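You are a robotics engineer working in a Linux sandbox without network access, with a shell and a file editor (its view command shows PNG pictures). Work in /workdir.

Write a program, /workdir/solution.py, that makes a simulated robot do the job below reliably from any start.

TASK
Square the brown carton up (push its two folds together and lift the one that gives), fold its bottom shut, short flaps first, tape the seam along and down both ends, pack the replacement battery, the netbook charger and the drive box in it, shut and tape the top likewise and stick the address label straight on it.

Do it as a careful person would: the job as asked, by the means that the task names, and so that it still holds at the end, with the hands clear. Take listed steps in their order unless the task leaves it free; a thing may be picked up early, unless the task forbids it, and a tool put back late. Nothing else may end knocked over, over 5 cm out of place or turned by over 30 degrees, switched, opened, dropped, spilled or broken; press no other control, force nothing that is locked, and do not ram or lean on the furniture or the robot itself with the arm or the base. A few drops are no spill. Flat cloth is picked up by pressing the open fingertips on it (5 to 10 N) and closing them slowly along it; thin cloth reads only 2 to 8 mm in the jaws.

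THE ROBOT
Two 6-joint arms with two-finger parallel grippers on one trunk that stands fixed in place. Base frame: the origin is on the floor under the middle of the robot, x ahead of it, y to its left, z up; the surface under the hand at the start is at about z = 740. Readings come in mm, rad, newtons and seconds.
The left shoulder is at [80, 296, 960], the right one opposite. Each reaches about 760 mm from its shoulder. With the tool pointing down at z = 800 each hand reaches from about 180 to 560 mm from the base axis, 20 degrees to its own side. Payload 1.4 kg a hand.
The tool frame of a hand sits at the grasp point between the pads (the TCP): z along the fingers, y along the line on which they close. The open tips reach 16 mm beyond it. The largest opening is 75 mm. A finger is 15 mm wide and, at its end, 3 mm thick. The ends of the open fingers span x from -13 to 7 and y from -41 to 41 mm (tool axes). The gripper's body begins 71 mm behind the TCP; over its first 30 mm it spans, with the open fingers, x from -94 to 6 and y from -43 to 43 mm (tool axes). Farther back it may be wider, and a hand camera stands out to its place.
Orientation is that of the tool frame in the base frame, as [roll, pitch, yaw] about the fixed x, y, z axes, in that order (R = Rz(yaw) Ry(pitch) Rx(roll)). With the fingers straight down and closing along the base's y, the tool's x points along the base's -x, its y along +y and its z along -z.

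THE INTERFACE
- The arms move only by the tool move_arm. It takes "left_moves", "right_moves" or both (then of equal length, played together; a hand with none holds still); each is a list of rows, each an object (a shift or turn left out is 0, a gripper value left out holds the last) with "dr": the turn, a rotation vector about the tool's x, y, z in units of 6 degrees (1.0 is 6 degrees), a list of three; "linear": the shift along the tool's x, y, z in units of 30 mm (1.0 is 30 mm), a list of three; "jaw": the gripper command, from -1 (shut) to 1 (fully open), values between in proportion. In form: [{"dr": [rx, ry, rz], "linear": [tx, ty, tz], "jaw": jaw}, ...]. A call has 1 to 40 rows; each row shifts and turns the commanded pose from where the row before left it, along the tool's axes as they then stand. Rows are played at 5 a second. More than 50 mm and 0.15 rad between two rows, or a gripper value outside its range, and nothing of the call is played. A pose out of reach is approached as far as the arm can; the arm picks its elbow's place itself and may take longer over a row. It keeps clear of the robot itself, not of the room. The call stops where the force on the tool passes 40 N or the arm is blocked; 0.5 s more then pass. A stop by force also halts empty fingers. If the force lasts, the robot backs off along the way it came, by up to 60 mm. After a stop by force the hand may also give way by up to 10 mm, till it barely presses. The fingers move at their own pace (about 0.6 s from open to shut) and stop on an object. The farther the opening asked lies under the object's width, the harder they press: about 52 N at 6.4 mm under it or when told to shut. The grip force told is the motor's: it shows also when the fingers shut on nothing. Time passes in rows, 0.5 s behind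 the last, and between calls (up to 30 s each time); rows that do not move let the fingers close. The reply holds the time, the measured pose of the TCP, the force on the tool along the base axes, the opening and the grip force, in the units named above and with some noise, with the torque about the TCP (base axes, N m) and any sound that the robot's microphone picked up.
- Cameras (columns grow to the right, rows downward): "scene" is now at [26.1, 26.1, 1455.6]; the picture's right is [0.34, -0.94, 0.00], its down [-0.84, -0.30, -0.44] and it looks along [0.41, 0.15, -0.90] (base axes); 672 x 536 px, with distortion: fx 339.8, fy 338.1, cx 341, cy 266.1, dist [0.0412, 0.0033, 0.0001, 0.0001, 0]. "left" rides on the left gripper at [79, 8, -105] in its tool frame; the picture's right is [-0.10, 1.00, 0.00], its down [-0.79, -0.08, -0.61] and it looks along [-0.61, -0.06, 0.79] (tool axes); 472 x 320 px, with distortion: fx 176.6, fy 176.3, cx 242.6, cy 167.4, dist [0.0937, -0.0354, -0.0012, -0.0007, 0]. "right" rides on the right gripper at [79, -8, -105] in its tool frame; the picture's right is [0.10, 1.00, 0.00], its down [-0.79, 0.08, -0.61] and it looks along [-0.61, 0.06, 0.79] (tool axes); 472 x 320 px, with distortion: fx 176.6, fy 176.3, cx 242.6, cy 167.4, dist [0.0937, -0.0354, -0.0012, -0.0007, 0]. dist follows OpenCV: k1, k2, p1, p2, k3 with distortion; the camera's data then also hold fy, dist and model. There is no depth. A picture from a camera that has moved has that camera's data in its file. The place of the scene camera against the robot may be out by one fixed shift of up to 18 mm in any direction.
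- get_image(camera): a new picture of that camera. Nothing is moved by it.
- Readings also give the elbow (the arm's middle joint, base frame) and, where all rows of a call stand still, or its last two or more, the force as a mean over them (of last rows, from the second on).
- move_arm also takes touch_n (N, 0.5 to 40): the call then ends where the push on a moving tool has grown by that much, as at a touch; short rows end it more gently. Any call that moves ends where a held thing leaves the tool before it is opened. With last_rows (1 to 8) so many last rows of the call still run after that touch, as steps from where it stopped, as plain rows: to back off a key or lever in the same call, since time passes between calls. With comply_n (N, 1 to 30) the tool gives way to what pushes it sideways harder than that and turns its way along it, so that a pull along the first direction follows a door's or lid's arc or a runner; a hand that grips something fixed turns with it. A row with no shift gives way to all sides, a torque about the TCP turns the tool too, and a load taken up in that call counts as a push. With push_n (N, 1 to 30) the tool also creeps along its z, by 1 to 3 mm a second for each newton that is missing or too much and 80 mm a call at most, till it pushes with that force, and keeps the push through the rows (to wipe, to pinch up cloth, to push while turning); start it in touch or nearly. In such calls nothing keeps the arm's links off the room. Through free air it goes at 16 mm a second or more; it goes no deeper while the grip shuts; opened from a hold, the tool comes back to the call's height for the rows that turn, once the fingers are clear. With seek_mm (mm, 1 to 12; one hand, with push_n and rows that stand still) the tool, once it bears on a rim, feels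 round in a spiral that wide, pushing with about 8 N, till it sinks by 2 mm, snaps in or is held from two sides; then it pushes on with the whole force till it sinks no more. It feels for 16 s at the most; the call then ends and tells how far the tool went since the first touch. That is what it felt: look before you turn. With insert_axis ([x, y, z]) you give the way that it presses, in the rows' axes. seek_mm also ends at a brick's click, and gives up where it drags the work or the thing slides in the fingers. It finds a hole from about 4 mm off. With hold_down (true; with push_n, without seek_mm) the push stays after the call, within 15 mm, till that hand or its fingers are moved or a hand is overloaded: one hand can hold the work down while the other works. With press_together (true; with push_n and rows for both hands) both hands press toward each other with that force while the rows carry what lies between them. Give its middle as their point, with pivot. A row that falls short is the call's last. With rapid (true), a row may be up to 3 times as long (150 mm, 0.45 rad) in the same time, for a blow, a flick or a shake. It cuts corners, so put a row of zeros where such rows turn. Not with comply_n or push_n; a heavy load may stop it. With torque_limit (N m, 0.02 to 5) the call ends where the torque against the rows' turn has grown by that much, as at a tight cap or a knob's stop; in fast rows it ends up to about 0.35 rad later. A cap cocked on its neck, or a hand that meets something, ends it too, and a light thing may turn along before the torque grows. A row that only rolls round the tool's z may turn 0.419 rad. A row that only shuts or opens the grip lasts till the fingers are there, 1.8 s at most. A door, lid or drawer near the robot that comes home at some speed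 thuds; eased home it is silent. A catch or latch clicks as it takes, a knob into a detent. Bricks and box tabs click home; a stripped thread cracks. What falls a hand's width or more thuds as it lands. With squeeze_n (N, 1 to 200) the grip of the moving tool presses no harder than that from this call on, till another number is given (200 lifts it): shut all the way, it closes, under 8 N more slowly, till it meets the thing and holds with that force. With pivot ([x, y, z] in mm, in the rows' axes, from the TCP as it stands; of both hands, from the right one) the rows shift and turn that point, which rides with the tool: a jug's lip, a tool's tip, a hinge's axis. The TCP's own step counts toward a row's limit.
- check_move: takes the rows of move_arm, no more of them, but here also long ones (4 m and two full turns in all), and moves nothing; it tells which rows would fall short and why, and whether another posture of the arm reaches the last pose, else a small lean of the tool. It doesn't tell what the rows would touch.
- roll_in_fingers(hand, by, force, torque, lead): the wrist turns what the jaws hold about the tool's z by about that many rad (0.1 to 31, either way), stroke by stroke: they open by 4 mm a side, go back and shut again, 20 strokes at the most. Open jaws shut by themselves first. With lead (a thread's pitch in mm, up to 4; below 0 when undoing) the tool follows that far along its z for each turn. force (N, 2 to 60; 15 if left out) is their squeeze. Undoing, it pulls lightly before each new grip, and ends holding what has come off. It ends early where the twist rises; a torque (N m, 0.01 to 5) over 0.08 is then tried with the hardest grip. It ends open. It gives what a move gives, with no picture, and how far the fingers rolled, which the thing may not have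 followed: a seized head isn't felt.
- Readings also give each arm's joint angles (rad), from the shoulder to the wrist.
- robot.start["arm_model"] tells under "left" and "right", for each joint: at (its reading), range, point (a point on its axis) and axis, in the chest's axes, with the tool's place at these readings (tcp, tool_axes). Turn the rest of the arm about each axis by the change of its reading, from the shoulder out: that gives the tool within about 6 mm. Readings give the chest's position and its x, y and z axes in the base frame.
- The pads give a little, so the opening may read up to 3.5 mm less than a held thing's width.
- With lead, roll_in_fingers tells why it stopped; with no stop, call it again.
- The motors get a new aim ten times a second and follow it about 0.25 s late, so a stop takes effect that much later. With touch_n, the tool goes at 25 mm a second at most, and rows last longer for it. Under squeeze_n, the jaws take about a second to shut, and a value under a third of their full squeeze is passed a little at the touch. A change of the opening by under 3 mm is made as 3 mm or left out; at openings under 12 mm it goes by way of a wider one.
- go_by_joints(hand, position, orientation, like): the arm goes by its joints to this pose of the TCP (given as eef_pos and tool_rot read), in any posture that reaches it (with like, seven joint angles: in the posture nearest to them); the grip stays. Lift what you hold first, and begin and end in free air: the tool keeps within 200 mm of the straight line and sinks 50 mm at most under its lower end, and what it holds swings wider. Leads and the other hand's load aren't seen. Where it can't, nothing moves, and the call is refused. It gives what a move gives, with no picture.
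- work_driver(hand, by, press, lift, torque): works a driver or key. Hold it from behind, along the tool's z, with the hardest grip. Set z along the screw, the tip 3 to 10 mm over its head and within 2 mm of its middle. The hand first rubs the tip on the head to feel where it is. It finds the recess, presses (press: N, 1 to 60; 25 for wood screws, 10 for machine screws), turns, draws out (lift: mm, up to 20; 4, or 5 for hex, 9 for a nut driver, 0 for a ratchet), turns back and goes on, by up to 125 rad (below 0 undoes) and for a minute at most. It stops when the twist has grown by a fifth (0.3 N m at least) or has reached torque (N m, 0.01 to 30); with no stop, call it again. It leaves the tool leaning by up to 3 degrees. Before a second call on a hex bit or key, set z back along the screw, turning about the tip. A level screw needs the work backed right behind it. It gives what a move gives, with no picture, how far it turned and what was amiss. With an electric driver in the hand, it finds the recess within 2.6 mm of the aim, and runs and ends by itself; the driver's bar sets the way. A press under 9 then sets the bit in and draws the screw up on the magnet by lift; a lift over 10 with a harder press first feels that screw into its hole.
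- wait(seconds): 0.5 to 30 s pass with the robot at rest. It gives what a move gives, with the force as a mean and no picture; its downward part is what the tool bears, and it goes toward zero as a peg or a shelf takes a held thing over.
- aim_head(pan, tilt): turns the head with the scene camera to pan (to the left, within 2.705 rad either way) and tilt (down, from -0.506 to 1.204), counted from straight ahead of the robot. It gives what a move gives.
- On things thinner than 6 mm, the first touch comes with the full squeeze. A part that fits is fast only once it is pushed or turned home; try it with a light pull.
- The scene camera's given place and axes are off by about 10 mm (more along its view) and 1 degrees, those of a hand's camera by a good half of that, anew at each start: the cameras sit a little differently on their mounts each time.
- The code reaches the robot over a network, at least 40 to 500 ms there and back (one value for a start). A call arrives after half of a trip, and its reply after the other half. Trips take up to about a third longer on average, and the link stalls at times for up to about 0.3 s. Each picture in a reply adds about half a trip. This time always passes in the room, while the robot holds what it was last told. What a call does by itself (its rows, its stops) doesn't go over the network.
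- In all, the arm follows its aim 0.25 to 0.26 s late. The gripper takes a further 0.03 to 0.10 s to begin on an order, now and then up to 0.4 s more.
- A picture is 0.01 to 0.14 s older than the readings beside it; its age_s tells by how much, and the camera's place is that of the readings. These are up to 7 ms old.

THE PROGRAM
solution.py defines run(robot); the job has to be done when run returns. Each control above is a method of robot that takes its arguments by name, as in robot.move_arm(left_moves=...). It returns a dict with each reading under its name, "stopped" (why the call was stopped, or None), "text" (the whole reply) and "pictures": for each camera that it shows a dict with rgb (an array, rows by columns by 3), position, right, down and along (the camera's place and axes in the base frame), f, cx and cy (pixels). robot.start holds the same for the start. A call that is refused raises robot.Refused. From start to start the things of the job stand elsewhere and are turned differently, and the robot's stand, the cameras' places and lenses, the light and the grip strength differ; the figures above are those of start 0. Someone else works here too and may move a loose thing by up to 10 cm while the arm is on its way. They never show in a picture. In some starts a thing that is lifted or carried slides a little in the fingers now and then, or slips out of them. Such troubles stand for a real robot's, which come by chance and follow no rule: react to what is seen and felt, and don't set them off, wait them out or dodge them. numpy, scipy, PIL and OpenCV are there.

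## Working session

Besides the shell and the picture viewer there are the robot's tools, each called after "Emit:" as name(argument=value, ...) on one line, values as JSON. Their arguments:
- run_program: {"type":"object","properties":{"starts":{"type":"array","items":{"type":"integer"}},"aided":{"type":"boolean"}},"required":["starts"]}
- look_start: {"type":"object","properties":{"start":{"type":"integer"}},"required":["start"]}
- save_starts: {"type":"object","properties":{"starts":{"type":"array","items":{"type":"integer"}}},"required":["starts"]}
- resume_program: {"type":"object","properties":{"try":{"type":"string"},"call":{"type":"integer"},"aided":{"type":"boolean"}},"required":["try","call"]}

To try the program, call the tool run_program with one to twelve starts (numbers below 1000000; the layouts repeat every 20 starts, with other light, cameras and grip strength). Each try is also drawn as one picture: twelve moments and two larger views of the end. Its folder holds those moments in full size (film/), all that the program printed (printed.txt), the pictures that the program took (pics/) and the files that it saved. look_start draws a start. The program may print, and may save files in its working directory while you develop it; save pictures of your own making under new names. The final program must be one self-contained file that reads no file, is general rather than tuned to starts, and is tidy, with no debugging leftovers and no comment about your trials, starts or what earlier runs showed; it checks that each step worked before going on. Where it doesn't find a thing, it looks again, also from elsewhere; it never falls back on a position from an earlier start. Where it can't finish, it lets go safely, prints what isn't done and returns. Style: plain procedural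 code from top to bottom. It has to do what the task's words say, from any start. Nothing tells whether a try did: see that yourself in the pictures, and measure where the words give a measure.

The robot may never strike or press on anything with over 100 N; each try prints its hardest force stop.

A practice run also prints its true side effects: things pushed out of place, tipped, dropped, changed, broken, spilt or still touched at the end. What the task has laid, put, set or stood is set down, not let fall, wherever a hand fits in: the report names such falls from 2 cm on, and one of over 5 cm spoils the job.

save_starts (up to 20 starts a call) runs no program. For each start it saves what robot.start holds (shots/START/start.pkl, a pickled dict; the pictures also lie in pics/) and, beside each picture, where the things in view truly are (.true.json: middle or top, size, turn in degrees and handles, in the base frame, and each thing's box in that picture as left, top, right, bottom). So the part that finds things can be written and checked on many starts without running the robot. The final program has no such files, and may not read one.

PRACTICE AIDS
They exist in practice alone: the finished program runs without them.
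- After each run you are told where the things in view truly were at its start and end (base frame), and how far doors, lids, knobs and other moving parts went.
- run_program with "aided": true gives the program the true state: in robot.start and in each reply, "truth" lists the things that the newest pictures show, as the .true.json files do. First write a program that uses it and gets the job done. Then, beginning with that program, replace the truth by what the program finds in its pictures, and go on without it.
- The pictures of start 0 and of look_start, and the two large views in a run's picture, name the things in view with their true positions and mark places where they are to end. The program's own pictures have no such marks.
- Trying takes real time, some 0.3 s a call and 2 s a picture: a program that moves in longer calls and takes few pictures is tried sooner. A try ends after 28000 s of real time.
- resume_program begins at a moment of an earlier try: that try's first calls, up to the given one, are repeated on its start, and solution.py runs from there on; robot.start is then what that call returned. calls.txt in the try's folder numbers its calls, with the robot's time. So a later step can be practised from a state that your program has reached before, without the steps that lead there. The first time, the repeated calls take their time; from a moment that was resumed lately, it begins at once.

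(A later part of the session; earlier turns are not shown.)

```bash
cd /workdir; cat src/fold.py src/tape.py
```

```text
# ---------------------------------------------------------------- folding the flaps
# In the frame of the standing carton, x runs along the seam. Flaps 0 and 1 are the short ones, 2 and 3 the long ones.

SHANK = np.r_[2:6, 8:20]


def on_flap(rim, flap, angle):
    """Where the fingertips bear on a flap that is folded in by an angle."""
    hinge, inward, _ = hinges(rim)[flap]
    along, onward = flap_axes(inward, angle)
    return hinge + along * np.interp(angle, [0, 90, 135], [58, 50, 54] if flap < 2 else [56, 50, 50]) - onward * 4


def behind(rim, flap, angle, off=4):
    """Where the fingertips back the carton: low on a flap that still stands, else on the wall under it."""
    hinge, inward, _ = hinges(rim)[flap]
    return hinge - inward * off + (flap_axes(inward, angle)[0] * 16 if angle < 35 else -Z * 10)


def ranked_tools(arm, state, stages, best_way, R=tools((0, 15, 30, 45, 60, 72))):
    """Orientations for the fingers in the carton's frame, best first, their scores and the arm's balls.

    Each stage is the carton's parts and the place of the fingertips, which alone may touch it."""
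    cost = 13 * size(R[:, :, 2] - unit(best_way))
    ease = np.full(len(R), 30.0)
    for parts, point in stages:
        R, cost, ease = (a[ease > 0] for a in (R, cost, ease))
        pose = placed(state, tip_pose(point, R))
        gap = thing_gap(body(arm, joints_for(arm, *pose)[0], 0), SimpleNamespace(model=parts, state=state))
        ease = np.min([ease, ease_of(arm, pose, ("table",), NOBODY, 0, ITEMS + ("carton",)), 10 + 3 * gap[:, SHANK].min(1), gap[:, 20:].min(1)], axis=0)
    best = np.argsort(cost - ease)[:min(25, (ease > 0).sum())]
    poses = placed(state, tip_pose(np.array([point for _, point in stages]), R[best, None]))
    return R[best], (ease - cost)[best], body(arm, joints_for(arm, *poses)[0], 0)


def best_pair(left, right):
    """The score and the orientations of the best pair out of two rankings, with the arms clear of each other."""
    if not len(left[0]) or not len(right[0]):
        return -99, None
    gap = ball_gap(left[2][:, None], right[2])
    gap[..., :12] += 12
    score = (left[1][:, None] + right[1] + np.minimum(left[1][:, None], right[1])) / 3 + np.minimum(gap.min((2, 3)) - 45, 0)
    i, k = np.unravel_index(score.argmax(), score.shape)
    return score[i, k], (left[0][i], right[0][k])


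def flaps_by_hand(state, flaps):
    """Two opposite flaps, the left hand's first."""
    return sorted(flaps, key=lambda flap: -(frame_of(state)[1] @ hinges(0)[flap][0])[1])


def square_on(flap):
    """Orientations in which both open fingers meet a short flap alike."""
    inward = hinges(0)[flap][1]
    return np.array([tool_axes(inward * lean - Z, inward * camera_side) for lean in (0.6, 0.85) for camera_side in (1, -1)])


def folding_ease(states, rim):
    """How well the hands reach the short flaps square on, for each of the carton's states."""
    states = np.c_[states[:, :2], states[:, 2] % 180]
    return np.min([np.max([least_ease(arm, states, [tip_pose(on_flap(rim, flap, angle), R) for angle in (-20, 45, 148)], 40)
                           for R in square_on(flap)], axis=0) for arm, flap in zip(bot.arms.values(), (1, 0))], axis=0)


def short_flap_tools(state):
    """Until its bottom is taped the carton shears away from any push that is not square on."""
    rankings = []
    for arm, flap in zip(bot.arms.values(), flaps_by_hand(state, (0, 1))):
        stages = [(standing([state[3], max(a, 0), max(a, 0), 0, 0, 0]), on_flap(state[3], flap, a)) for a in (90, -20, 0, 45, 135)]
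        rankings.append(ranked_tools(arm, state, stages, hinges(0)[flap][1] * 0.6 - Z, square_on(flap)))
    return best_pair(*rankings)


def long_flap_tools(state):
    rankings = []
    for arm, flap in zip(bot.arms.values(), flaps_by_hand(state, (2, 3))):
        fold = [(standing([state[3], 90, 90, max(a, 0) * (flap == 2), max(a, 0) * (flap == 3), 0]), on_flap(state[3], flap, a)) for a in (-20, 0, 90)]
        anvil = [(standing([state[3], 90, 90, 0, 0, 0]), behind(state[3], flap, angle)) for angle in (50, 50, 0)]
        rankings.append(ranked_tools(arm, state, fold + anvil if arm.side == "left" else anvil + fold, hinges(0)[flap][1] - Z * 0.8))
    return best_pair(*rankings)


def folding_place(rim):
    """A place on the way from the work place to the robot's middle where the short flaps can be folded."""
    states = states_between(bot.work, vec(370, np.clip(bot.work[1], -60, 60), 90), 16)
    clear = room_for(states, balls_of([part(Z * 40, (113, 73, 40), CARD)]))[0]
    return states[np.argmax([min(short_flap_tools(np.r_[state, rim])[0], gap, 16) - k / 3 for k, (state, gap) in enumerate(zip(states, clear))])]


def drag(goal):
    """Pinch an upright long flap and slide the standing carton to a goal."""
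    carton = things["carton"]
    side, camera_side, lean, shift = grid_of((1, -1), (1, -1), range(-40, 41, 10), (-60, 0, 60)).T
    for _ in range(6):
        inset = 48 * np.sin(np.radians(carton.state[np.where(side > 0, 7, 6)]))
        grips = np.c_[shift, side * (71.5 - inset), 0 * side + carton.state[3] + 48], turn(Y, lean) @ tool_axes(-Z, X * camera_side[:, None])
        goal = facing(carton.state, goal)
        if apart(carton.state, goal) < 12:
            return
        states, options = states_between(carton.state, goal, 16), []
        for arm in bot.arms.values():
            ease = ease_of(arm, placed(states[:, None], raised(grips, 42)), (), NOBODY, 36, ITEMS + ("carton",))
            ease[0] = np.min([ease_of(arm, placed(carton.state, raised(grips, z)), ("carton",), NOBODY, 36) for z in (0, 55)], axis=0)
            ease = np.minimum.accumulate(ease)
            score = (ease > 3).sum(0) * 10 + ease[-1].clip(0, 12) - np.abs(lean) / 20 - np.abs(shift) / 30
            options.append((score.max(), arm, score.argmax(), states[(ease[:, score.argmax()] > 3).sum() - 1]))
        score, arm, k, end = max(options, key=lambda option: option[0])
        print('drag',carton.state[:3],end,arm.side,side[k],camera_side[k],lean[k],shift[k],round(score),len(states))
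        if score < 15:
            break
        grip = grips[0][k], grips[1][k]
        clear(swept(carton.state, end, (113, 73, 30)))
        park(other(arm))
        arm.jaw = 36
        reach(arm, placed(carton.state, raised(grip, 55)))
        if not still_there("carton"):
            continue
        go(arm, *placed(carton.state, grip), step=8)
        settle(arm)
        set_jaw(arm, 0, squeeze_n=30)
        if 0.5 < arm.width < 8:
            follow((arm, [placed(state, raised(grip, 2)) for state in states_between(carton.state, end)]))
            settle(arm)
            carton.state[:3] = end
        cshow('dragged',DBG.aid); brief(arm)
        set_jaw(arm, 36)
        go(arm, *raised(arm.goal, 55), step=10)
        locate("carton")
    raise Trouble("the carton could not be slid to its place")


def tip_path(state, R, points):
    return [placed(state, tip_pose(point, R)) for point in points]


def flap_move(arm, state, flap, R, last, angle):
    """The move that takes a flap on from one angle to the next, with the push that it is felt to need."""
    inward = frame_of(state)[1] @ hinges(0)[flap][1]
    before, after = np.interp([last, angle], *(([0, 45], [0, 5.6]) if flap < 2 else ([0, 18, 30], [0, 8.5, 7.5])))
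    push = turn(np.cross(Z, inward), angle - last) @ (0.75 * felt(arm) + 0.25 * before * flap_axes(inward, last)[1])
    along, onward = flap_axes(inward, angle)
    push = push + (after - before) * onward - along * (push @ along) / 2
    return arm, tip_path(state, R, [on_flap(state[3], flap, a) for a in np.linspace(last, angle, 4)[1:]]), push * min(1, 14 / size(push))


def lag(arm):
    return size(pose_of(arm)[0] - arm.goal[0])


def come_to_flaps(choose, flaps, jaw):
    """Bring the fingers before two opposite flaps. Tells the arm, its flap and its orientation for each."""
    carton = things["carton"]
    for _ in range(4):
        score, pair = choose(carton.state)
        if score < 4 or flaps != (0, 1):
            drag(folding_place(carton.state[3]) if flaps == (0, 1) else bot.work)
            score, pair = choose(carton.state)
        print('tools',round(score),*[x for R in pair for x in ((R[:,2]*10).round(),(R[:,0]*10).round())])
        hands = list(zip(bot.arms.values(), flaps_by_hand(carton.state, flaps), pair))
        for arm, flap, R in hands:
            arm.jaw = jaw
            travel(arm, placed(carton.state, tip_pose(on_flap(carton.state[3], flap, -28), R)))
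        settle(*bot.arms.values())
        if still_there("carton"):
            return hands
    raise Trouble("the carton does not stay in its place")


def leave_flaps(hands):
    follow(*[(arm, line(arm.goal, raised(backed(arm.goal, 55), 25))) for arm, _, _ in hands], learn=False)


def fold_short_flaps():
    """Fold both short flaps far in at once, or down on what is packed, so that they spring back to level."""
    hands = come_to_flaps(short_flap_tools, (0, 1), 40)
    state = things["carton"].state

    def sweep(angles):
        follow(*[(arm, tip_path(state, R, [on_flap(state[3], flap, a) for a in angles(flap)]), np.zeros(3)) for arm, flap, R in hands],
               learn=False, rest=0)

    sweep(lambda flap: np.linspace(-22, 0, 5))
    reached, going = np.zeros(2), hands
    angles = list(range(0, 141, 10)) + [148, 148]
    for last, angle in zip(angles, angles[1:]):
        if not going or follow(*[flap_move(arm, state, flap, R, last, angle) for arm, flap, R in going], learn=False):
            break
        for arm, flap, _ in going:
            reached[flap] = angle - max(lag(arm) - 4, 0)
        if angle in (140,148): cshow('sh%d'%angle,DBG.aid); print('    ',reached,*[x for a,_,_ in hands for x in (felt(a),(pose_of(a)[0]-a.goal[0]).round())])
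        going = [hand for hand in going if lag(hand[0]) < (25 if angle < 125 else 11)]
        if len(going) < 2 and angle < 125:
            break
    call("wait", seconds=1)
    state[4:6] = np.clip(0.654 * (reached - 11), 0, 90)
    sweep(lambda flap: np.linspace(reached[flap] - 8, max(reached[flap] - 90, -20), 9))
    leave_flaps(hands)
    cshow('off',DBG.aid)
    return min(reached) > 128


def crease(hand, backer, far):
    """Fold a long flap to an angle, with the other hand behind the carton."""
    (arm, flap, R), (anvil, opposite, anvil_R), state = hand, backer, things["carton"].state
    angles = [a for a in (0, 5, 10, 15, 21, 27, 34, 44, 55, 65, 75, 85, 92, 92) if min(state[4 + flap], 40) - 6 < a <= far]
    before, at = tip_path(state, R, [on_flap(state[3], flap, angles[0] + a) for a in (-25, 0)])
    slope = np.tan(np.radians(state[4 + opposite] + 8)) if state[4 + opposite] < 35 else 0.1
    near, backing = tip_path(state, anvil_R, [behind(state[3], opposite, state[4 + opposite], off) for off in (20, 4)])
    inward = frame_of(state)[1] @ hinges(0)[flap][1]
    follow((arm, line(arm.goal, before, 10)), (anvil, line(anvil.goal, near, 10)))
    settle(arm, anvil)
    follow((arm, line(before, at, 6)), (anvil, line(near, backing, 6)))
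    for last, angle in zip(angles, angles[1:]):
        move = flap_move(arm, state, flap, R, last, angle)
        went = not follow(move, (anvil, [backing], -(inward + Z * slope) * max(move[2] @ inward, 0)), learn=False) and lag(arm) < 24
        if angle in(15,34,55): cshow('lg%d'%angle,DBG.aid); print('    ',*[x for a in (arm,anvil) for x in (felt(a),(pose_of(a)[0]-a.goal[0]).round())])
        if not went:
            break
    if went and far > 90:
        call("wait", seconds=2)
    state[4 + flap] = went * np.interp(far, [34, 92], [16, 53])
    path = tip_path(state, R, [on_flap(state[3], flap, a) for a in np.linspace(angle, state[4 + flap] - 20, 7)[1:]])
    follow((arm, path, np.zeros(3)), (anvil, [backing] * 4 + line(backing, near, 8), np.zeros(3)), learn=False)
    cshow('off',DBG.aid)


def fold_long_flaps():
    """Crease the long flaps so that they stay half shut.

    A push on a stiff flap tips the empty carton unless it is backed as high up, so there the first flap is only broken
    until the second is done. A flap that catches on the edge of a short one is free once the other has pressed that down."""
    first, second = sorted(come_to_flaps(long_flap_tools, (2, 3), 0), key=lambda hand: hand[1])
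    state = things["carton"].state
    for hand, backer, far in ((first, second, 34 if state[3] > 120 else 92), (second, first, 92), (first, second, 92)):
        if state[4 + hand[1]] < far * 0.45:
            crease(hand, backer, far)
    leave_flaps((first, second))
    return min(state[6:8]) > 41

# ---------------------------------------------------------------- taping
# The tape is laid along +x of the standing carton's frame: up the first end wall, over the top and down the last.

ROLLER = vec(141, -50.3, 29)        # its middle, in the gun's frame
UP_THE_FIRST_END = [(-140, -36, 78, 0, 0), (-134, -36, 78, 0, 0), (-126, -36, 78, 1, 0), (-125, -36, 78, 6, 0), (-125, -26, 76, 6, 1),
                    (-125, -13, 74, 5, 1), (-126, -11, 73, 0, 1), (-126, 18, 72, 0, 0), (-102, 19, 70, 0, 0), (-97, 13, 70, 0, -1),
                    (-95, 12, 69, 1, -6), (-85, 12, 68, 1, -11)]
ALONG_THE_TOP = [(-55, 12, 65, 1, -11), (-20, 12, 60, 1, -11), (20, 12, 54, 1, -11)]
DOWN_THE_LAST_END = [(60, 12, 49, 1, -11), (85, 12, 45, 1, -10), (98, 12, 44, 1, -6),
                     (100, 13, 43, 0, -1), (112, 17, 42, 0, 0), (130, 12, 42, 0, 0), (129, -14, 42, 0, 0), (125, -17, 42, -1, 0),
                     (125, -19, 42, -5, 0), (125, -32, 43, -5, -1), (125, -44, 44, -5, -1), (126, -42, 46, -1, 0), (127, -40, 58, -1, 0),
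                     (135, -40, 72, 0, 0), (160, -35, 72, 0, 0)]


def gun_grip(lean, camera_side, x):
    """A hand's pose on the gun's handle, in the gun's frame."""
    return vec(x, -18, 29), tool_axes(turn(-Y, lean) @ -Z, X * camera_side)


TURNING_GRIP = gun_grip(0, -1, -52)


def rolling(grip, roller, elevation):
    """The hand that holds the gun with its roller at a place and its handle raised by an angle."""
    axes = turn(-Y, elevation) @ axes_of(-X, Z, Y)
    return roller + axes @ (grip[0] - ROLLER), axes @ grip[1]


def tape_poses(grip, top):
    """The hand at the turning points of a run of tape."""
    return [rolling(grip, vec(x, 0, top + z), elevation) for x, z, elevation in (
        (-138, -40, 78), (-125, -40, 78), (-125, 12, 72), (-85, 12, 68), (-30, 12, 61), (20, 12, 54), (100, 12, 44), (125, 12, 43), (125, -48, 44), (135, -48, 72))]


def with_gun(grip):
    return imagined(bot.arms["right"], holds=held_balls(MODELS["gun"], grip, 40), jaw=22)


def holding_push(top, first):
    """At first the flaps too have to be held down. The empty carton needs more than the packed one."""
    return -Z * (9 + 4 * first + 3 * (top > 120))


def holder(state, top, grip, first):
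    """The ease and the pose of the left hand that holds the carton down for the first or the second half of the run."""
    if first:
        tilt, camera_side, along = grid_of(range(15, 61, 5), (1, -1), range(0, 81, 10)).T
        poses = tip_pose(np.c_[along, 0 * along, top + 0 * along], turn(Y, tilt) @ tool_axes(-Z, X * camera_side[:, None]))
    else:
        R = tools((20, 35, 50, 62), 30, 45)
        poses = tip_pose(np.repeat([vec(x, -54, top) for x in (-85, -60, -30, 0)], len(R), 0), np.tile(R, (4, 1, 1)))
    arm, stages = with_gun(grip), tape_poses(grip, top)
    partner = body(arm, joints_for(arm, *placed(state, stacked(stages[:4] if first else stages[5:])))[0]).reshape(-1, 4)
    ease = np.minimum(*[ease_of(bot.arms["left"], placed(state, raised(poses, z)), (), partner, 40 * first, ITEMS + ("carton", "gun")) for z in (0, 50)])
    ease = np.min([ease, box_gap(balls_at(poses, HAND), part(Z * top / 2, (113, 73, top / 2), CARD)).min(1) + 5,
                   pressing_ease(bot.arms["left"], placed(state, poses), holding_push(top, first))], axis=0)
    k = np.argmax(np.minimum(ease, 15) - tilt_of(poses[1]) / 10)
    return ease[k], (poses[0][k], poses[1][k])


def work_place():
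    """Where the long flaps are best folded and taped, and the grip on the gun for it."""
    states = grid_of(range(380, 501, 15), range(-200, 141, 20), range(140, 181, 5))
    clear, in_way = room_for(states, balls_of([part(Z * 40, (113, 73, 40), CARD)]))
    grips = [gun_grip(lean, 1, -38) for lean in (0, 10, 20)]
    ease = np.array([least_ease(with_gun(grip), states, tape_poses(grip, 164) + tape_poses(grip, 97), 22, (), ("gun",)) for grip in grips])
    score = np.minimum(np.minimum(ease.max(0), clear - 5), 20) - in_way / 2 - np.abs(states[:, 2] - 150) / 12
    options = []
    for k in np.argsort(-score)[:12]:
        grip = grips[ease[:, k].argmax()]
        held = min(holder(states[k], top, grip, first)[0] for first in (True, False) for top in (164, 97))
        options.append((score[k] + min(held, 15), states[k], grip,ease[:,k],clear[k],held))
    print('work',*[max(options, key=lambda option: option[0])[i] for i in (1,3,4,5)])
    return max(options, key=lambda option: option[0])[1:3]


def lifting_ease(states, grip):
    poses = placed(states, grip)
    return np.minimum(*[ease_of(bot.arms["right"], pose, ("table",), NOBODY, 50, ITEMS + ("gun", "carton")) for pose in (poses, backed(poses, 55))])


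def ready_place():
    """Where the gun is laid, turned to the left, so that the hand can take it the way it needs for taping."""
    home = things["gun"].state
    states = home + grid_of(range(-120, 61, 15), range(-60, 61, 15), range(20, 111, 10))
    balls = placed_balls(states, balls_of(MODELS["gun"], 40))
    work = part(vec(*bot.work[:2], TABLE), (150, 120, 99), CARD, 1, turn(Z, bot.work[2]))
    ease = np.min([lifting_ease(states, bot.grip), lifting_ease(states, TURNING_GRIP), box_gap(balls, work).min(1),
                   gaps(balls, skip=ITEMS + ("gun", "carton", "table")).min(1), on_table(balls).min(1) + 40,
                   balls[..., 1].min(1) - home[1] + 230], axis=0)
    k=np.argmax(np.minimum(ease, 20) - apart(states, home) / 30); print('ready',home,states[k],ease[k],lifting_ease(home[None],TURNING_GRIP))
    return states[np.argmax(np.minimum(ease, 20) - apart(states, home) / 30)]


def take_gun(grip):
    left, right = bot.arms.values()
    park(left)
    if not any(take(right, "gun", grip, 50, 21.5, 200, (4.5, vec(20, 0, 29))) for _ in range(4)):
        raise Trouble("the tape gun could not be gripped")
    go(right, *raised(right.goal, 40), step=8)


def turn_gun(goal):
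    """Lay the gun down in another state. Tells the one that it was in."""
    right = bot.arms["right"]
    clear(placed_balls(goal, balls_of(MODELS["gun"])))
    take_gun(TURNING_GRIP)
    state = right.held.state
    put_down(right, goal)
    return state


def roll(state, top, grip, stops, off):
    """Take the roller through stops: its place along the seam and over the top, the handle's rise, and its push along and up.

    off is by how much the roller has been found to run beside its command; it is kept up to date, and so is the carton's place."""
    right = bot.arms["right"]
    for last, stop in zip(stops, stops[1:]):
        (origin, axes), push = frame_of(state), vec(stop[3], 0, stop[4])
        steps = np.linspace(last[:3], stop[:3], int(size((vec(*stop) - last)[:3] * vec(1, 1, 2)) / 5) + 3)[1:]
        path = [placed(state, rolling(grip, vec(x, 0, top + z) - off, elevation)) for x, z, elevation in steps]
        stopped = follow((right, path, axes @ push), learn=False, rest=2)
        p, R = pose_of(right)
        error = (p + R @ right.point - origin) @ axes - vec(stop[0], 0, top + stop[1])
        print('  ',stop[:2],error.round(),(felt(right)@axes).round())
        if stopped or size(error) > 22:
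            raise Trouble("the tape gun ran off its way")
        off += 0.5 * error * (np.abs(push) < 3)
        state[:2] += axes[:2, 0] * error[0] * 0.5 * (abs(push[0]) >= 3)


def tape():
    """Hold the long flaps shut and run a strip of tape along their seam and down both ends."""
    left, right = bot.arms.values()
    carton = things["carton"]
    carton.state[2] = facing(bot.work, carton.state)[2]
    state, top, grip = carton.state[:3].copy(), carton.state[3] + 3, bot.grip
    first, second = (placed(state, holder(state, top, grip, first)[1]) for first in (True, False))
    take_gun(grip)
    travel(right, placed(state, rolling(grip, vec(-150, 0, top + 25), 75)))
    left.jaw = 50
    reach(left, raised(first, 58))
    still_there("carton")
    go(left, *raised(first, 36), step=8)
    left.jaw = 30
    stopped = follow((left, line(left.goal, first, 5), -Z * 7), ramp=50, learn=False) or press(left, [first] * 5, holding_push(top, True), slack=True); brief(left); print(tilt_of(first[1]),(first[0]-frame_of(state)[0])@frame_of(state)[1]); cshow('held',DBG.aid)
    if stopped or lag(left) > 14:
        raise Trouble("the long flaps could not be held shut")
    carton.state[6:8] = 90
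    settle(right)
    grip = grip_seen(right, "gun", grip, ("right", "left", "scene")); heldshow()
    right.point = (ROLLER - grip[0]) @ grip[1]
    for x, z in ((-150, -56), (-140, -36)):
        go(right, *placed(state, rolling(grip, vec(x, 0, top + z), 78)), step=7)
    brief(right); settle(right, within=3); brief(right)
    off = np.zeros(3)
    roll(state, top, grip, UP_THE_FIRST_END, off)
    snap('left','t1')
    let_off(left, Z * 45)
    left.jaw = 0
    park(left)
    roll(state, top, grip, UP_THE_FIRST_END[-1:] + ALONG_THE_TOP, off)
    reach(left, raised(second, 30))
    go(left, *second, step=6, learn=False)
    press(left, [second] * 5, holding_push(top, False), slack=True); brief(left)
    roll(state, top, grip, ALONG_THE_TOP[-1:] + DOWN_THE_LAST_END, off)
    right.point = TIP
    let_off(left, Z * 50)
    park(left)
    new_thing("carton", *state, model=taped(top - 3))
    right.held.grip = grip
    put_down(right, right.held.state)
    locate("carton")
```

```bash
cd /workdir; cat src/tip.py src/pack.py src/label.py
```

```text
# ---------------------------------------------------------------- tipping the carton on its side
# It tips toward +y of its frame. One hand pushes high up; the other first blocks its foot and then lets it down its fingers.


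def tipped(angle, y, z):
    """A point of the carton, measured from the edge on which it turns, when it has tipped by an angle."""
    return Y * HALF[1] + turn(-X, angle) @ vec(0, y, z)


def pushing(angle):
    return tipped(angle, -2 * HALF[1] - 3, 142)


def catching(angle):
    return tipped(angle, np.interp(angle, [0, 18, 24, 36, 50], [6, 6, 11, 22, 4]), np.interp(angle, [18, 34, 50], [24, 120, 134]))


def tipped_carton(angle):
    return [part(tipped(angle, -HALF[1], 82), (113, 73, 82), CARD, axes=turn(-X, angle))]


def tipping_arms(state):
    """The arm that pushes and the one that catches."""
    return list(bot.arms.values())[::-1 if frame_of(state)[1][1, 1] > 0 else 1]


def tipping_tools(state):
    pusher, catcher = tipping_arms(state)
    pushes = [(tipped_carton(angle), pushing(angle)) for angle in (0, 18, 42, 42, 42)]
    catches = [(tipped_carton(angle), point) for angle, point in (
        (0, catching(0)), (18, catching(18)), (40, catching(50)), (0, catching(85)), (0, catching(85) + Y * 55))]
    return best_pair(ranked_tools(pusher, state, pushes, Y - Z), ranked_tools(catcher, state, catches, -Y - Z * 0.7, tools((45, 52, 60), 15)))


def tipping_space():
    return balls_of([part((0, 82, 30), (113, 155, 30), CARD), part((0, 290, 15), (45, 55, 15), CARD)], 40)


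def on_its_side(state):
    return state[..., :3] + frame_of(state)[1][..., 1] * (HALF[1] + FLAP + HALF[2])


def tipping_place(now):
    """A state near the carton's from which it can be tipped, and then taken by its flap."""
    states = now[:3] + np.vstack([grid_of(range(-160, 41, 20), range(-180, 181, 20), np.arange(-30, 31, 10) + half) for half in (0, 180)])
    cost = apart(states, facing(states, now)) / 25 + 4 * (apart(states, facing(states, now)) > 1)
    clear, in_way = room_for(states, tipping_space())
    ease = np.min([clear - 8, room_for((states + facing(states, now)) / 2, balls_of([part(Z * 30, (113, 73, 30), CARD)], 60))[0],
                   on_table(placed_balls(states, balls_of([part(Y * 82, (113, 155, 1), CARD)], 400))).min(1) - 8], axis=0)
    states, cost, ease, in_way = (a[ease > 0] for a in (states, cost, ease, in_way))
    fork = [least_ease(arm, on_its_side(states), fork_poses(side, 94)[::3], 58) for arm in bot.arms.values() for side in (1, -1)]
    score = np.minimum(np.minimum(ease, np.max(fork, axis=0) - 5), 15) - cost - 1.5 * in_way
    best = np.argsort(-score)[:14]
    k=best[np.argmax([score[k] + min(tipping_tools(states[k])[0], 14) for k in best])]; print('tipping',states[k],'score %.0f way %d tools %.0f'%(score[k],in_way[k],tipping_tools(states[k])[0]))
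    return states[best[np.argmax([score[k] + min(tipping_tools(states[k])[0], 14) for k in best])]]


def tip_over():
    """Slide the upturned carton to where there is room, and lay it on its side."""
    carton = things["carton"]
    for trial in range(5):
        state = tipping_place(carton.state)
        goal = facing(carton.state, state)
        if apart(goal, carton.state) > 1 and trial < 3:
            clear(np.vstack([swept(carton.state, goal, (113, 73, 30)), placed_balls(state, tipping_space())]))
            trailing = 25 * unit(carton.state[:2] - goal[:2] + 1e-6) @ frame_of(goal)[1][:2, :2]
            slide("carton", goal, [vec(*trailing, 164)], 75, 4)
            continue
        state = facing(state, carton.state)
        clear(placed_balls(state, tipping_space()))
        hands = list(zip(tipping_arms(state), tipping_tools(state)[1], (pushing, catching)))
        for (arm, R, point), off in zip(hands, (-22, 22)):
            arm.jaw = 0
            reach(arm, placed(state, tip_pose(point(0) + Y * off, R)))
        if still_there("carton"):
            break
    else:
        raise Trouble("the carton does not stay in its place")
    (pusher, pusher_R, _), (catcher, catcher_R, _) = hands
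    checkpoint('t'); print([(R[:,2].round(1),R[:,0].round(1)) for _,R,_ in hands])
    go(catcher, *tip_path(state, catcher_R, [catching(0)])[0], step=6)
    go(pusher, *tip_path(state, pusher_R, [pushing(0) - Y * 5])[0], step=6)
    settle(pusher, catcher)
    for a, b in ((0, 18), (18, 34), (34, 43)):
        angles = np.arange(a, b, 1.5) + 1.5
        follow((pusher, tip_path(state, pusher_R, map(pushing, angles))),
               (catcher, tip_path(state, catcher_R, map(catching, np.interp(angles, [0, 30, 40], [0, 30, 50])))), learn=False)
        cshow('tip%d'%b,DBG.aid); brief(pusher); brief(catcher)
    follow((catcher, tip_path(state, catcher_R, map(catching, np.arange(52, 86, 2.5)))), learn=False)
    cshow('low',DBG.aid); brief(catcher)
    follow((catcher, tip_path(state, catcher_R, [catching(85) * vec(1, 1, 0) + vec(0, y, 6) for y in range(4, 61, 4)])), learn=False)
    cshow('out',DBG.aid); brief(catcher)
    new_thing("carton", *on_its_side(state), 94, 0, 0, 0, 0, 0, model=lying)
    follow(*[(arm, line(arm.goal, raised(backed(arm.goal, 30), 30))) for arm in (pusher, catcher)])
    locate("carton")

# ---------------------------------------------------------------- packing
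# All three items lie on the carton's floor, where the short flaps can be folded down over them.

SLOTS = {"battery": vec(0, 32), "charger": vec(58, -13), "drive box": vec(-50, -18)}
FLOOR = 7.5


def within(frame, pose):
    return frame[0] + apply(frame[1], pose[0]), frame[1] @ pose[1]


def picked(poses, k):
    return poses[0][k], poses[1][k]


def laying(name, slot):
    """Ways to lay an item in a slot of the carton, leaning away from the wall: the grips, the item's poses, the hand's clearance and their costs."""
    half = MODELS[name][0][2]
    grips = item_grips(name, range(-30, 31, 6), range(-21, 22, 7) if name == "battery" else range(-27, 28, 9))
    k, about_turn, lean = grid_of(range(len(grips[0])), (0, 180), (15,) if name == "battery" else range(0, 26, 5)).astype(int).T
    grips = picked(grips, k)
    laid = np.r_[slot, FLOOR] + Z * half[1] * np.sin(np.radians(lean))[:, None], turn(X, lean * np.sign(slot[1])) @ turn(Z, about_turn)
    balls = balls_at(within(laid, grips), hand_balls(2 * half[1] + 8)[SHANK])
    gap = ((vec(110, 70) - np.abs(balls[..., :2])).min(-1) - balls[..., 3] + 7 * (SHANK < 12)).min(1)
    cost = np.abs(grips[0][:, 0] + 8 * grips[1][:, 0, 2]) / 20 + lean / 20
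    keep = gap > 4
    return picked(grips, keep), picked(laid, keep), gap[keep], cost[keep]


def entering(arm, state, name, laid, grip):
    """The hand high over the carton, where it leans to its shoulder to reach, then inside it over the slot, then at the slot."""
    outward = unit((state[..., :3] - vec(80, 296 if arm.side == "left" else -296, 0)) * vec(1, 1, 0))
    origin, axes = placed(state, (laid[0] * vec(0.5, 0.5, 0), laid[1]))
    axes = turn(np.cross(outward, Z), 18.0) @ axes
    over = origin + Z * (182 + np.abs(axes[..., 2, :]) @ (MODELS[name][0][2] * vec(1, 1, 0)))[..., None], axes
    inside = laid[0] * vec(1, 0.7, 1) + Z * 60, laid[1]
    return [within(pose, grip) for pose in (over, placed(state, inside), placed(state, laid))]


def packing_score(arm, states, name, way):
    """How well each way does for each state of the carton. The wrist too must pass between the flaps."""
    grips, laid, gap, cost = way
    poses = entering(arm, states[:, None], name, laid, grips)
    ease = np.min([ease_of(arm, pose, (), NOBODY, 60, ITEMS + ("carton",)) for pose in poses], axis=0)
    wrist = body(arm, joints_for(arm, *poses[-1])[0], holds=())[..., 20:24, :]
    origin, axes = frame_of(states[:, None])
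    wrist[..., :3] = (wrist[..., :3] - origin[..., None, :]) @ axes
    inside = (vec(110, 70) - np.abs(wrist[..., :2])).min(-1)
    wrist_gap = (corner_gap(inside, wrist[..., 2] - 164) - wrist[..., 3]).min(-1) + 6
    return np.minimum(np.minimum(ease + 4, 14), np.minimum(gap, wrist_gap)) - cost


def packing_plan(states):
    """For each state of the carton, how well the left hand can pack it, and how the slots are then mirrored."""
    mirrors = grid_of((1, -1), (1, -1))
    scores = np.array([np.min([packing_score(bot.arms["left"], states, name, laying(name, slot * mirror)).max(1) for name, slot in SLOTS.items()], axis=0)
                       for mirror in mirrors])
    return scores.max(0), mirrors[scores.argmax(0)]


def packing_place():
    """Where the upright carton can be packed and its short flaps folded."""
    states = grid_of(range(320, 401, 20), range(0, 121, 20), np.arange(30, 83, 7.5))
    footprint = balls_of([part(Z * 40, (113, 73, 40), CARD)])
    clear, in_way = room_for(states, footprint)
    ease = np.min([3 * packing_plan(states + shift)[0] for shift in (vec(0, 5, -3), vec(5, -5, 3))] + [
        folding_ease(states, 94), clear - 15, on_table(placed_balls(states, footprint)).min(1)], axis=0)
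    return states[np.argmax(np.minimum(ease, 15) - 2 * in_way - apart(states, facing(states, bot.work)) / 40)]


def snug(arm, pose, way):
    """Push the battery that the hand has just laid against the wall, with shut fingers that swing about the wrist."""
    wrist = pose[0] + pose[1] @ vec(-44, 0, -167)
    start, end = [(wrist + swing @ (pose[0] - wrist) + Z * 3, swing @ pose[1]) for swing in turn(np.cross(Z, way), vec(15, 2.5))]
    set_jaw(arm, 0)
    go(arm, *raised(start, 30), step=6)
    settle(arm); brief(arm,'s0')
    go(arm, *start, step=6, learn=False); brief(arm,'s1')
    press(arm, line(start, end, 4) + [end] * 2, way * 2); brief(arm,'s2')
    press(arm, line(end, raised(start, 25), 6), np.zeros(3))


def pack_item(name, slot):
    """Put an item in its slot. Tells whether it is there."""
    carton, way = things["carton"], laying(name, slot)
    scores = {side: packing_score(arm, carton.state[None, :3], name, way)[0] for side, arm in bot.arms.items()}
    reachable = {side: scores[side] + np.minimum(grip_ease(arm, name, things[name].state[None], way[0])[0] - 6, 0) * 2 for side, arm in bot.arms.items()}
    arm = bot.arms[max(SIDES, key=lambda side: reachable[side].max())]
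    print('pack',name,slot,arm.side,[v.max().round() for v in (*scores.values(),*reachable.values())])
    enough = min(max(score.max() for score in scores.values()) - 1.5, 6)
    if reachable[arm.side].max() < enough:
        arm = bot.arms["left" if scores["left"].max() > enough else "right"]
        move_item(name, [swept(carton.state, carton.state, (130, 110, 30))], (arm, picked(way[0], scores[arm.side] > enough)))
        return False
    grip, laid = (picked(poses, reachable[arm.side].argmax()) for poses in way[:2])
    park(other(arm))
    if not take_item(arm, name, grip):
        return False
    go(arm, *raised(arm.goal, 45), step=10)
    locate("carton")
    reach(arm, entering(arm, carton.state[:3], name, laid, grip)[0])
    grip = grip_seen(arm, name, grip, (arm.side,))
    above, inside, end = entering(arm, carton.state[:3], name, laid, grip)
    go(arm, *above, step=8)
    go(arm, *inside, step=9)
    settle(arm)
    axes = frame_of(carton.state)[1]
    for _ in range(3):
        go(arm, *raised(end, 26), step=6)
        settle(arm)
        go(arm, *raised(end, 2), step=6, learn=False)
        brief(arm); nearest(arm)
        if lag(arm) < 9:
            break
        end = end[0] + 4 * axes[:, :2] @ np.sign(slot), end[1]
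    set_down(arm, end, 2 * MODELS[name][0][2][1] + 11)
    go(arm, *backed(end, 34), step=5, learn=False)
    settle(arm, within=4)
    if name == "battery":
        snug(arm, end, axes[:, 1] * np.sign(slot[1]))
    go(arm, *inside, step=8)
    go(arm, *above, step=12)
    laidshow(arm,name)
    return True


def pack():
    carton = things["carton"]
    if packing_plan(carton.state[None, :3])[0][0] < 4:
        drag(packing_place())
    mirror = packing_plan(carton.state[None, :3])[1][0]
    for name, slot in SLOTS.items():
        if name in things and not any(pack_item(name, slot * mirror) for _ in range(5)):
            raise Trouble("the %s could not be packed" % name)

# ---------------------------------------------------------------- the label
# It is pinched at the end that sticks out of the feeder, and laid along the seam. A label's frame has y toward its free end.

FREE = 98.0                                     # its length beyond the fingertips


def pinch_at(camera_side, pitch, y, z):
    return tip_pose(vec(0, y, z), pinching(camera_side, Z, pitch)[1])


def peeling_poses(camera_side, pitch):
    """The hand before the feeder, at the label and on its way off with it, in the feeder's frame."""
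    return [pinch_at(camera_side, pitch, y - 67, z + 75) for y, z in ((-34, 5), (0, 2), (-4, 14), (-20, 35), (-50, 70), (-55, 135))]


def sticking_poses(camera_side, pitch):
    """The hand that brings the label's free end down on the carton and swings down about it, in the label's frame there."""
    return [pinch_at(camera_side, pitch, 57 - FREE * np.cos(a), 4 + FREE * np.sin(a) + up)
            for a, up in zip(np.radians(np.r_[pitch + 12, np.linspace(pitch + 12, 0, 13)]), [40] + [0] * 13)]


def on_top(spot, pose):
    """A pose in the frame of a label that lies at a spot of the shut carton."""
    return placed(things["carton"].state, raised(placed(spot, pose), 97 - TABLE))


def presser(arm, spot, partner):
    """The ease and the orientation of a hand that presses the label on, with the fingertips side by side."""
    R = tools((0, 15, 30, 42), 30, 30)
    R = R[np.abs(R[:, 2, 1]) < 0.01]
    ease = np.min([ease_of(arm, on_top(spot, tip_pose(vec(0, y, z), R)), ("carton",), near, 36)
                   for y, z, near in ((15, 0, partner), (15, 45, partner), (-52, 0, NOBODY), (52, 0, NOBODY))], axis=0)
    k = np.argmax(np.minimum(ease, 15) + 8 * np.abs(R[:, 0, 1]) - tilt_of(R) / 15)
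    return ease[k], R[k]


def label_plan():
    """The arm, the side of its camera and its pitch to take the label with, the spot for it, the pitch there and the other hand's orientation."""
    options = []
    for arm in bot.arms.values():
        for camera_side in (1, -1):
            taking = max((min(ease_of(arm, placed(things["feeder"].state, stacked(peeling_poses(camera_side, pitch))), ("feeder",), NOBODY, 30).min(), 18)
                          - abs(pitch - 35) / 5, pitch) for pitch in range(25, 56, 5))
            for y, way, pitch in grid_of((-22, 22), (-90, 90), (35, 45)):
                spot = vec(0, y, way)
                poses = on_top(spot, stacked(sticking_poses(camera_side, pitch)))
                ease = ease_of(arm, poses, ("carton",), NOBODY, 10).min()
                if ease > 0:
                    pressing, R = presser(other(arm), spot, body(arm, joints_for(arm, *picked(poses, -1))[0], 10))
                    options.append((min(ease, taking[0], pressing) - pitch / 10, arm, camera_side, taking[1], spot, pitch, R))
    best = max(options, key=lambda option: option[0], default=(-99,))
    if best[0] < -10:
        raise Trouble("the label can't be brought to the carton")
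    print('label',round(best[0]),best[1].side,*best[2:6],best[6][:,2],best[6][:,1])
    return best[1:]


def take_label(arm, camera_side, pitch):
    feeder = things["feeder"]
    park(other(arm))
    arm.jaw = 30
    for _ in range(3):
        reach(arm, placed(feeder.state, peeling_poses(camera_side, pitch)[0]))
        if locate("feeder", arm.side) < 20:
            break
    tshow('feeder')
    before, at, *away = [placed(feeder.state, pose) for pose in peeling_poses(camera_side, pitch)]
    go(arm, *before, step=6)
    settle(arm)
    go(arm, *at, step=5)
    set_jaw(arm, 0, squeeze_n=40); brief(arm)
    if arm.width > 2.5:
        set_jaw(arm, 30)
        go(arm, *before, step=6, learn=False)
        raise Trouble("the jaws caught the feeder")
    follow((arm, sum((line(a, b, 6) for a, b in zip([at] + away, away)), [])), learn=False)
    arm.holds = np.array([(x, 0, z, 12) for x in (-30, 0, 30) for z in (30, 70, 105)], float)


def stick_label(arm, camera_side, spot, pitch, R):
    helper = other(arm)
    for _ in range(3):
        reach(arm, on_top(spot, sticking_poses(camera_side, pitch)[0]))
        if still_there("carton"):
            break
    above, first, *arc = [on_top(spot, pose) for pose in sticking_poses(camera_side, pitch)]
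    go(arm, *above, step=8)
    go(arm, *raised(first, 12), step=6)
    settle(arm); lshow()
    follow((arm, line(arm.goal, first, 4) + arc), learn=False); brief(arm); lshow()
    arm.holds = ()

    def fingertips(y, z=0):
        return on_top(spot, tip_pose(vec(0, y, z + 7.5 * abs(R[2, 0])), R))

    def dab(y):
        go(helper, *fingertips(y, 16), step=8)
        go(helper, *fingertips(y, 2), step=6, learn=False)
        press(helper, [fingertips(y)] * 3, -Z * 8); brief(helper)

    helper.jaw = 36
    reach(helper, fingertips(15, 45))
    dab(15)
    arm.jaw = 8
    off = [on_top(spot, pinch_at(camera_side, pitch, 57 - FREE + y, 4 + z)) for y, z in ((0, 3), (-8, 5), (-16, 6), (-30, 10), (-50, 30))]
    follow((arm, [raised(arc[-1], z) for z in (1, 2, 3)] + sum((line(a, b, 4) for a, b in zip(off, off[1:])), [])), learn=False); lshow()
    park(arm)
    for y in (-8, -28, -48, 32, 48):
        let_off(helper, Z * 16)
        dab(y)
    let_off(helper, Z * 45)
    park(helper)


def check_label(spot):
    """Find the label on the carton and see that it lies along the seam."""
    locate("carton")
    place, axes = on_top(spot, (np.zeros(3), np.eye(3)))
    yaw = things["carton"].state[2] + spot[2]
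    label = SimpleNamespace(name="label", state=vec(*place[:2], yaw), model=[part(Z * 97.5, (38, 57, 0.2), WHITE)])
    fit = refit(look("scene"), label, 35)
    print('label fit',fit,label.state,place,yaw); lshow()
    if fit < 0.42 or abs(label.state[2] - yaw) > 10:
        raise Trouble("the label does not lie straight on the carton")


def label():
    arm, camera_side, taking_pitch, spot, pitch, R = label_plan()
    take_label(arm, camera_side, taking_pitch)
    stick_label(arm, camera_side, spot, pitch, R)
    check_label(spot)
```

```bash
cd /workdir; cat runs/077_start20/printed.txt | head -20; cat runs/077_start20/leads.txt; sed -n 380,470p runs/077_start20/calls.txt | cut -c1-150 | tail -30; grep -n "fork\|jaw\|landing\|shut\|Trouble" runs/076_start53/log.txt | head -60
```

```text
393 l dr 5.9 dp 50 [-15.  19. -43.] [-0.2  4.4  1.9 -1.  -2.6 -1.1] F [-2.  1. 12.] 
394 l dr 7.6 dp 62 [-20.  25. -53.] [-0.3  5.4  2.4 -0.9 -3.4 -0.9] F [ 0.  0. 16.] 
395 l dr 9.1 dp 74 [-25.  32. -62.] [-0.3  6.3  2.9 -1.  -4.1 -0.9] F [-1.  1. 18.] 
396 l dr 10.7 dp 86 [-30.  38. -71.] [-0.3  7.2  3.4 -1.  -4.8 -1. ] F [ 0. -0. 21.] 
397 l dr 12.2 dp 97 [-34.  44. -79.] [-0.4  8.2  3.8 -1.  -5.5 -0.9] F [-2.  1. 24.] 
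398 l dr 12.0 dp 99 [-35.  40. -83.] [-0.4  8.7  3.5 -2.  -6.2 -0.9] F [-2.  3. 25.] 
399 l dr 13.3 dp 101 [-40.  46. -80.] [-0.4  8.   4.6 -1.1 -6.9 -0.9] F [ 2. -4. 25.] 
400 l dr 15.6 dp 127 [ -47.   55. -105.] [-0.4 11.   5.  -2.6 -8.  -0.9] F [-1. -0.  4.] STOP
408 l dr 8.1 dp 42 [ -5.  31. -28.] [-0.3  2.6  0.2  4.7  3.6 -1.4] F [-5.  4.  9.] 
409 l dr 11.5 dp 68 [-15.  50. -44.] [-0.4  3.5  2.6  4.8  4.5 -1.6] F [ 0. -2. 14.] 
410 l dr 14.3 dp 85 [-21.  62. -53.] [-0.4  4.5  3.2  6.   5.3 -1.7] F [ 0. -1. 18.] 
411 l dr 16.8 dp 98 [-24.  73. -60.] [-0.5  5.4  3.4  7.1  6.3 -1.9] F [-1. -1. 21.] 
412 l dr 17.8 dp 102 [-23.  76. -64.] [-0.4  6.2  2.8  7.6  7.1 -2.1] F [-4.  3. 21.] 
413 l dr 22.0 dp 128 [-36.  98. -75.] [-0.5  7.1  4.9  8.9  8.  -2.2] F [ 0. -4. 26.] 
414 l dr 24.3 dp 140 [-41. 109. -77.] [-0.5  7.6  5.4 10.1  8.9 -2.4] F [-0. -3. 26.] 
415 l dr 25.7 dp 143 [-41. 114. -75.] [-0.5  7.   5.6 11.6  9.8 -2.6] F [-0. -4. 24.] 
416 l dr 30.9 dp 173 [-52. 135. -95.] [-0.5 10.4  5.5 13.6 10.7 -3.1] F [2. 1. 5.] STOP
423 l dr 10.5 dp 46 [ 20.   6. -41.] [ 0.8  3.  -1.3 -9.1  2.5 -3.4] F [-5. -2. 13.] 
424 l dr 13.6 dp 60 [ 27.  13. -52.] [  0.4   3.3  -1.  -12.3   3.9  -4. ] F [-4. -2. 15.] 
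425 l dr 17.3 dp 64 [ 31.  15. -54.] [  0.8   1.7   0.8 -15.3   5.3  -4.6] F [ 6.  1. 12.] 
426 l dr 18.4 dp 82 [ 27.  19. -75.] [  0.8   4.4   0.8 -18.2   6.7  -5.2] F [ 4.  1. 23.] 
427 l dr 21.5 dp 94 [ 34.  23. -85.] [  0.9   4.9   0.9 -21.2   8.2  -5.8] F [ 6.  0. 24.] 
428 l dr 26.2 dp 103 [ 53.  29. -83.] [  0.9   3.5   0.6 -23.7   9.7  -6.3] F [ 4. -0. 22.] 
429 l dr 29.3 dp 124 [  62.   34. -102.] [  0.9   5.9  -0.8 -27.1  11.1  -7. ] F [-3. -2. 30.] 
430 l dr 32.1 dp 127 [  68.   38. -100.] [  0.9   4.6   0.6 -29.4  12.5  -7.5] F [ 6.  0. 28.] 
431 l dr 36.8 dp 154 [  78.   46. -125.] [  1.    7.1  -0.3 -34.6  14.6  -8.5] F [4. 1. 3.] STOP
439 l dr 8.7 dp 58 [-26.  21. -47.] [-0.5  5.5  0.2  1.   5.3  0.4] F [-4. -1. 12.] 
440 l dr 10.3 dp 69 [-32.  22. -57.] [-0.1  6.4  0.7  0.9  6.4  0.2] F [-2. -0. 16.] 
441 l dr 11.9 dp 82 [-39.  29. -67.] [-0.6  7.4  1.2  0.7  7.4 -0. ] F [ 0. -1. 19.] 
442 l dr 13.5 dp 94 [-46.  33. -75.] [-0.6  8.3  1.7  0.6  8.4 -0.3] F [-0. -2. 22.] 
443 l dr 14.9 dp 105 [-53.  36. -84.] [-0.6  9.2  2.2  0.4  9.3 -0.5] F [-1. -2. 25.] 
444 l dr 15.8 dp 116 [-58.  40. -92.] [-0.6 10.1  2.6  0.2 10.4 -2.4] F [-3. -2. 28.] 
445 l dr 17.1 dp 123 [-63.  44. -96.] [-0.6 10.6  2.9  0.2 11.4 -2.6] F [-3. -2. 29.] 
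446 l dr 15.3 dp 95 [-28.   5. -90.] [ 2.8  8.4  1.6  1.4 10.6 -0.6] F [-2. -1. -3.] 
447 l dr 16.8 dp 69 [ 35. -45.  39.] [18.  -5.6 -3.8  3.4 22.6  4.6] F [3. 6. 4.] 
448 l dr 18.0 dp 85 [ 55. -53.  37.] [27.7 -0.7 -5.4  1.8 30.8  4. ] F [0. 2. 2.] 
460 r dr 9.8 dp 41 [-6.  4. 40.] [ 0.4 -0.1 -2.7 -4.7 -1.3 -2.9] F [ -9.  -5. -12.] 
461 r dr 8.3 dp 35 [ 5.  9. 33.] [ 0.4  0.1 -1.5 -6.1 -1.1 -0.9] F [3. 1. 1.] 
462 r dr 12.4 dp 71 [ 0.  4. 71.] [ 0.5 -4.3 -0.4 -6.5  0.6 -1.9] F [10.  5. -2.] 
463 r dr 15.5 dp 89 [-1.  7. 89.] [ 0.4 -3.8 -3.  -7.1 -1.4 -2.3] F [-0. -1. -2.] STOP
465 r dr 11.5 dp 54 [11.  7. 53.] [-0.2 -0.1 -3.3 -6.7 -1.4 -2.2] F [-10.  -4.  -8.] 
466 r dr 8.6 dp 41 [ 4.  9. 40.] [ 0.3 -0.  -3.2 -3.7 -1.4 -2.2] F [-10.  -4.  -9.] 
467 r dr 8.3 dp 39 [ 7.  4. 38.] [-0.2 -0.1 -2.7 -4.1 -1.2 -2. ] F [-11.  -4. -10.] 
468 r dr 10.1 dp 58 [-0.  2. 58.] [ 0.4 -3.2 -0.1 -6.5  0.5 -0.4] F [ 7.  2. -1.] 
469 r dr 9.8 dp 51 [11.  5. 50.] [-0.3 -0.4 -3.1 -6.  -1.4 -0.4] F [-9. -4. -7.] 
472 r dr 8.0 dp 39 [12.  0. 37.] [-0.3  0.  -3.  -3.8  0.4 -1.8] F [-12.  -4. -10.] 
474 r dr 11.7 dp 64 [ 3. -3. 63.] [-0.2 -3.9  0.  -6.7  0.3 -1.8] F [10.  5. -1.] 
475 r dr 9.1 dp 45 [11.  5. 44.] [-0.3  0.1 -3.  -6.  -1.5 -0.1] F [-9. -3. -8.] 
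480 r dr 11.4 dp 63 [ 1. -2. 63.] [-0.4 -3.7 -0.4 -6.2 -1.5 -1.5] F [ 9.  5. -0.] 
481 r dr 8.7 dp 42 [ 9.  4. 41.] [-0.4 -0.1 -2.8 -5.7 -1.7 -0.1] F [-12.  -3.  -9.] 
486 r dr 10.9 dp 65 [ 1. -5. 64.] [-0.5 -4.5  0.3 -5.6 -0.1 -1.4] F [12.  6.  0.] 
441 894.5 s move_arm
442 896.1 s move_arm
443 897.8 s move_arm
444 899.4 s move_arm
445 901.0 s move_arm
446 904.0 s move_arm
447 909.1 s move_arm
448 911.0 s move_arm
449 919.4 s move_arm
450 920.9 s move_arm
451 922.3 s move_arm
452 923.6 s move_arm
453 925.0 s move_arm
454 926.4 s wait
455 926.6 s get_image
456 928.6 s move_arm
457 930.9 s move_arm
458 932.2 s move_arm
459 934.5 s move_arm
460 943.4 s move_arm
461 945.3 s move_arm
462 948.1 s move_arm
463 950.2 s move_arm
464 951.3 s go_by_joints
465 953.3 s move_arm
466 954.9 s move_arm
467 956.5 s move_arm
468 958.3 s move_arm
469 960.3 s move_arm
470 961.9 s move_arm
66:landing 12.236588408658315 left -1 [410.  60. -90.]
77:   jaw 32 31.6 flap in tool [13. 28. 30.] err [-4.  7. -8.] bbf:12 lw:90
78:   jaw 0 0.0 flap in tool [  15. -101.   33.] err [ -9.   4. -17.] bbf:12 lw:90
79:#316 shut c [384.  90. 814.] -94.0 n [100  -8   0] bbf:12 lw:90
81:   jaw 60 59.6 flap in tool [16. 35. 24.] err [ -8.   4. -10.] bbf:15 lw:89
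82:Trouble: the jaws missed the carton's flap
86:landing 12.236588408658315 left -1 [410.  60. -90.]
88:   jaw 32 32.0 flap in tool [12.  9. 31.] err [ 0.  0. -3.] bbf:19 fbf:3 lw:91
89:   jaw 0 0.0 flap in tool [  10. -114.   31.] err [ -4.   0. -10.] bbf:15 lw:90
90:#339 shut c [415.  86. 814.] -98.0 n [ 99 -13   0] bbf:15 lw:90
92:   jaw 60 59.6 flap in tool [ 7. 25. 21.] err [-3.  1. -7.] bbf:15 lw:90
93:Trouble: the jaws missed the carton's flap
97:landing 12.236588408658315 left -1 [410.  60. -90.]
99:   jaw 32 31.8 flap in tool [12.  6. 28.] err [-1.  1. -3.] bbf:20 fbf:3 lw:92
100:   jaw 0 0.0 flap in tool [   9. -113.   28.] err [ -7.   1. -15.] bbf:16 lw:90
101:#363 shut c [442.  81. 814.] -100.0 n [ 98 -18   0] bbf:16 lw:90
103:   jaw 60 60.2 flap in tool [10. -6. 23.] err [ 1. -5.  3.] bbf:27 fbf:5 lw:88
104:Trouble: the jaws missed the carton's flap
```

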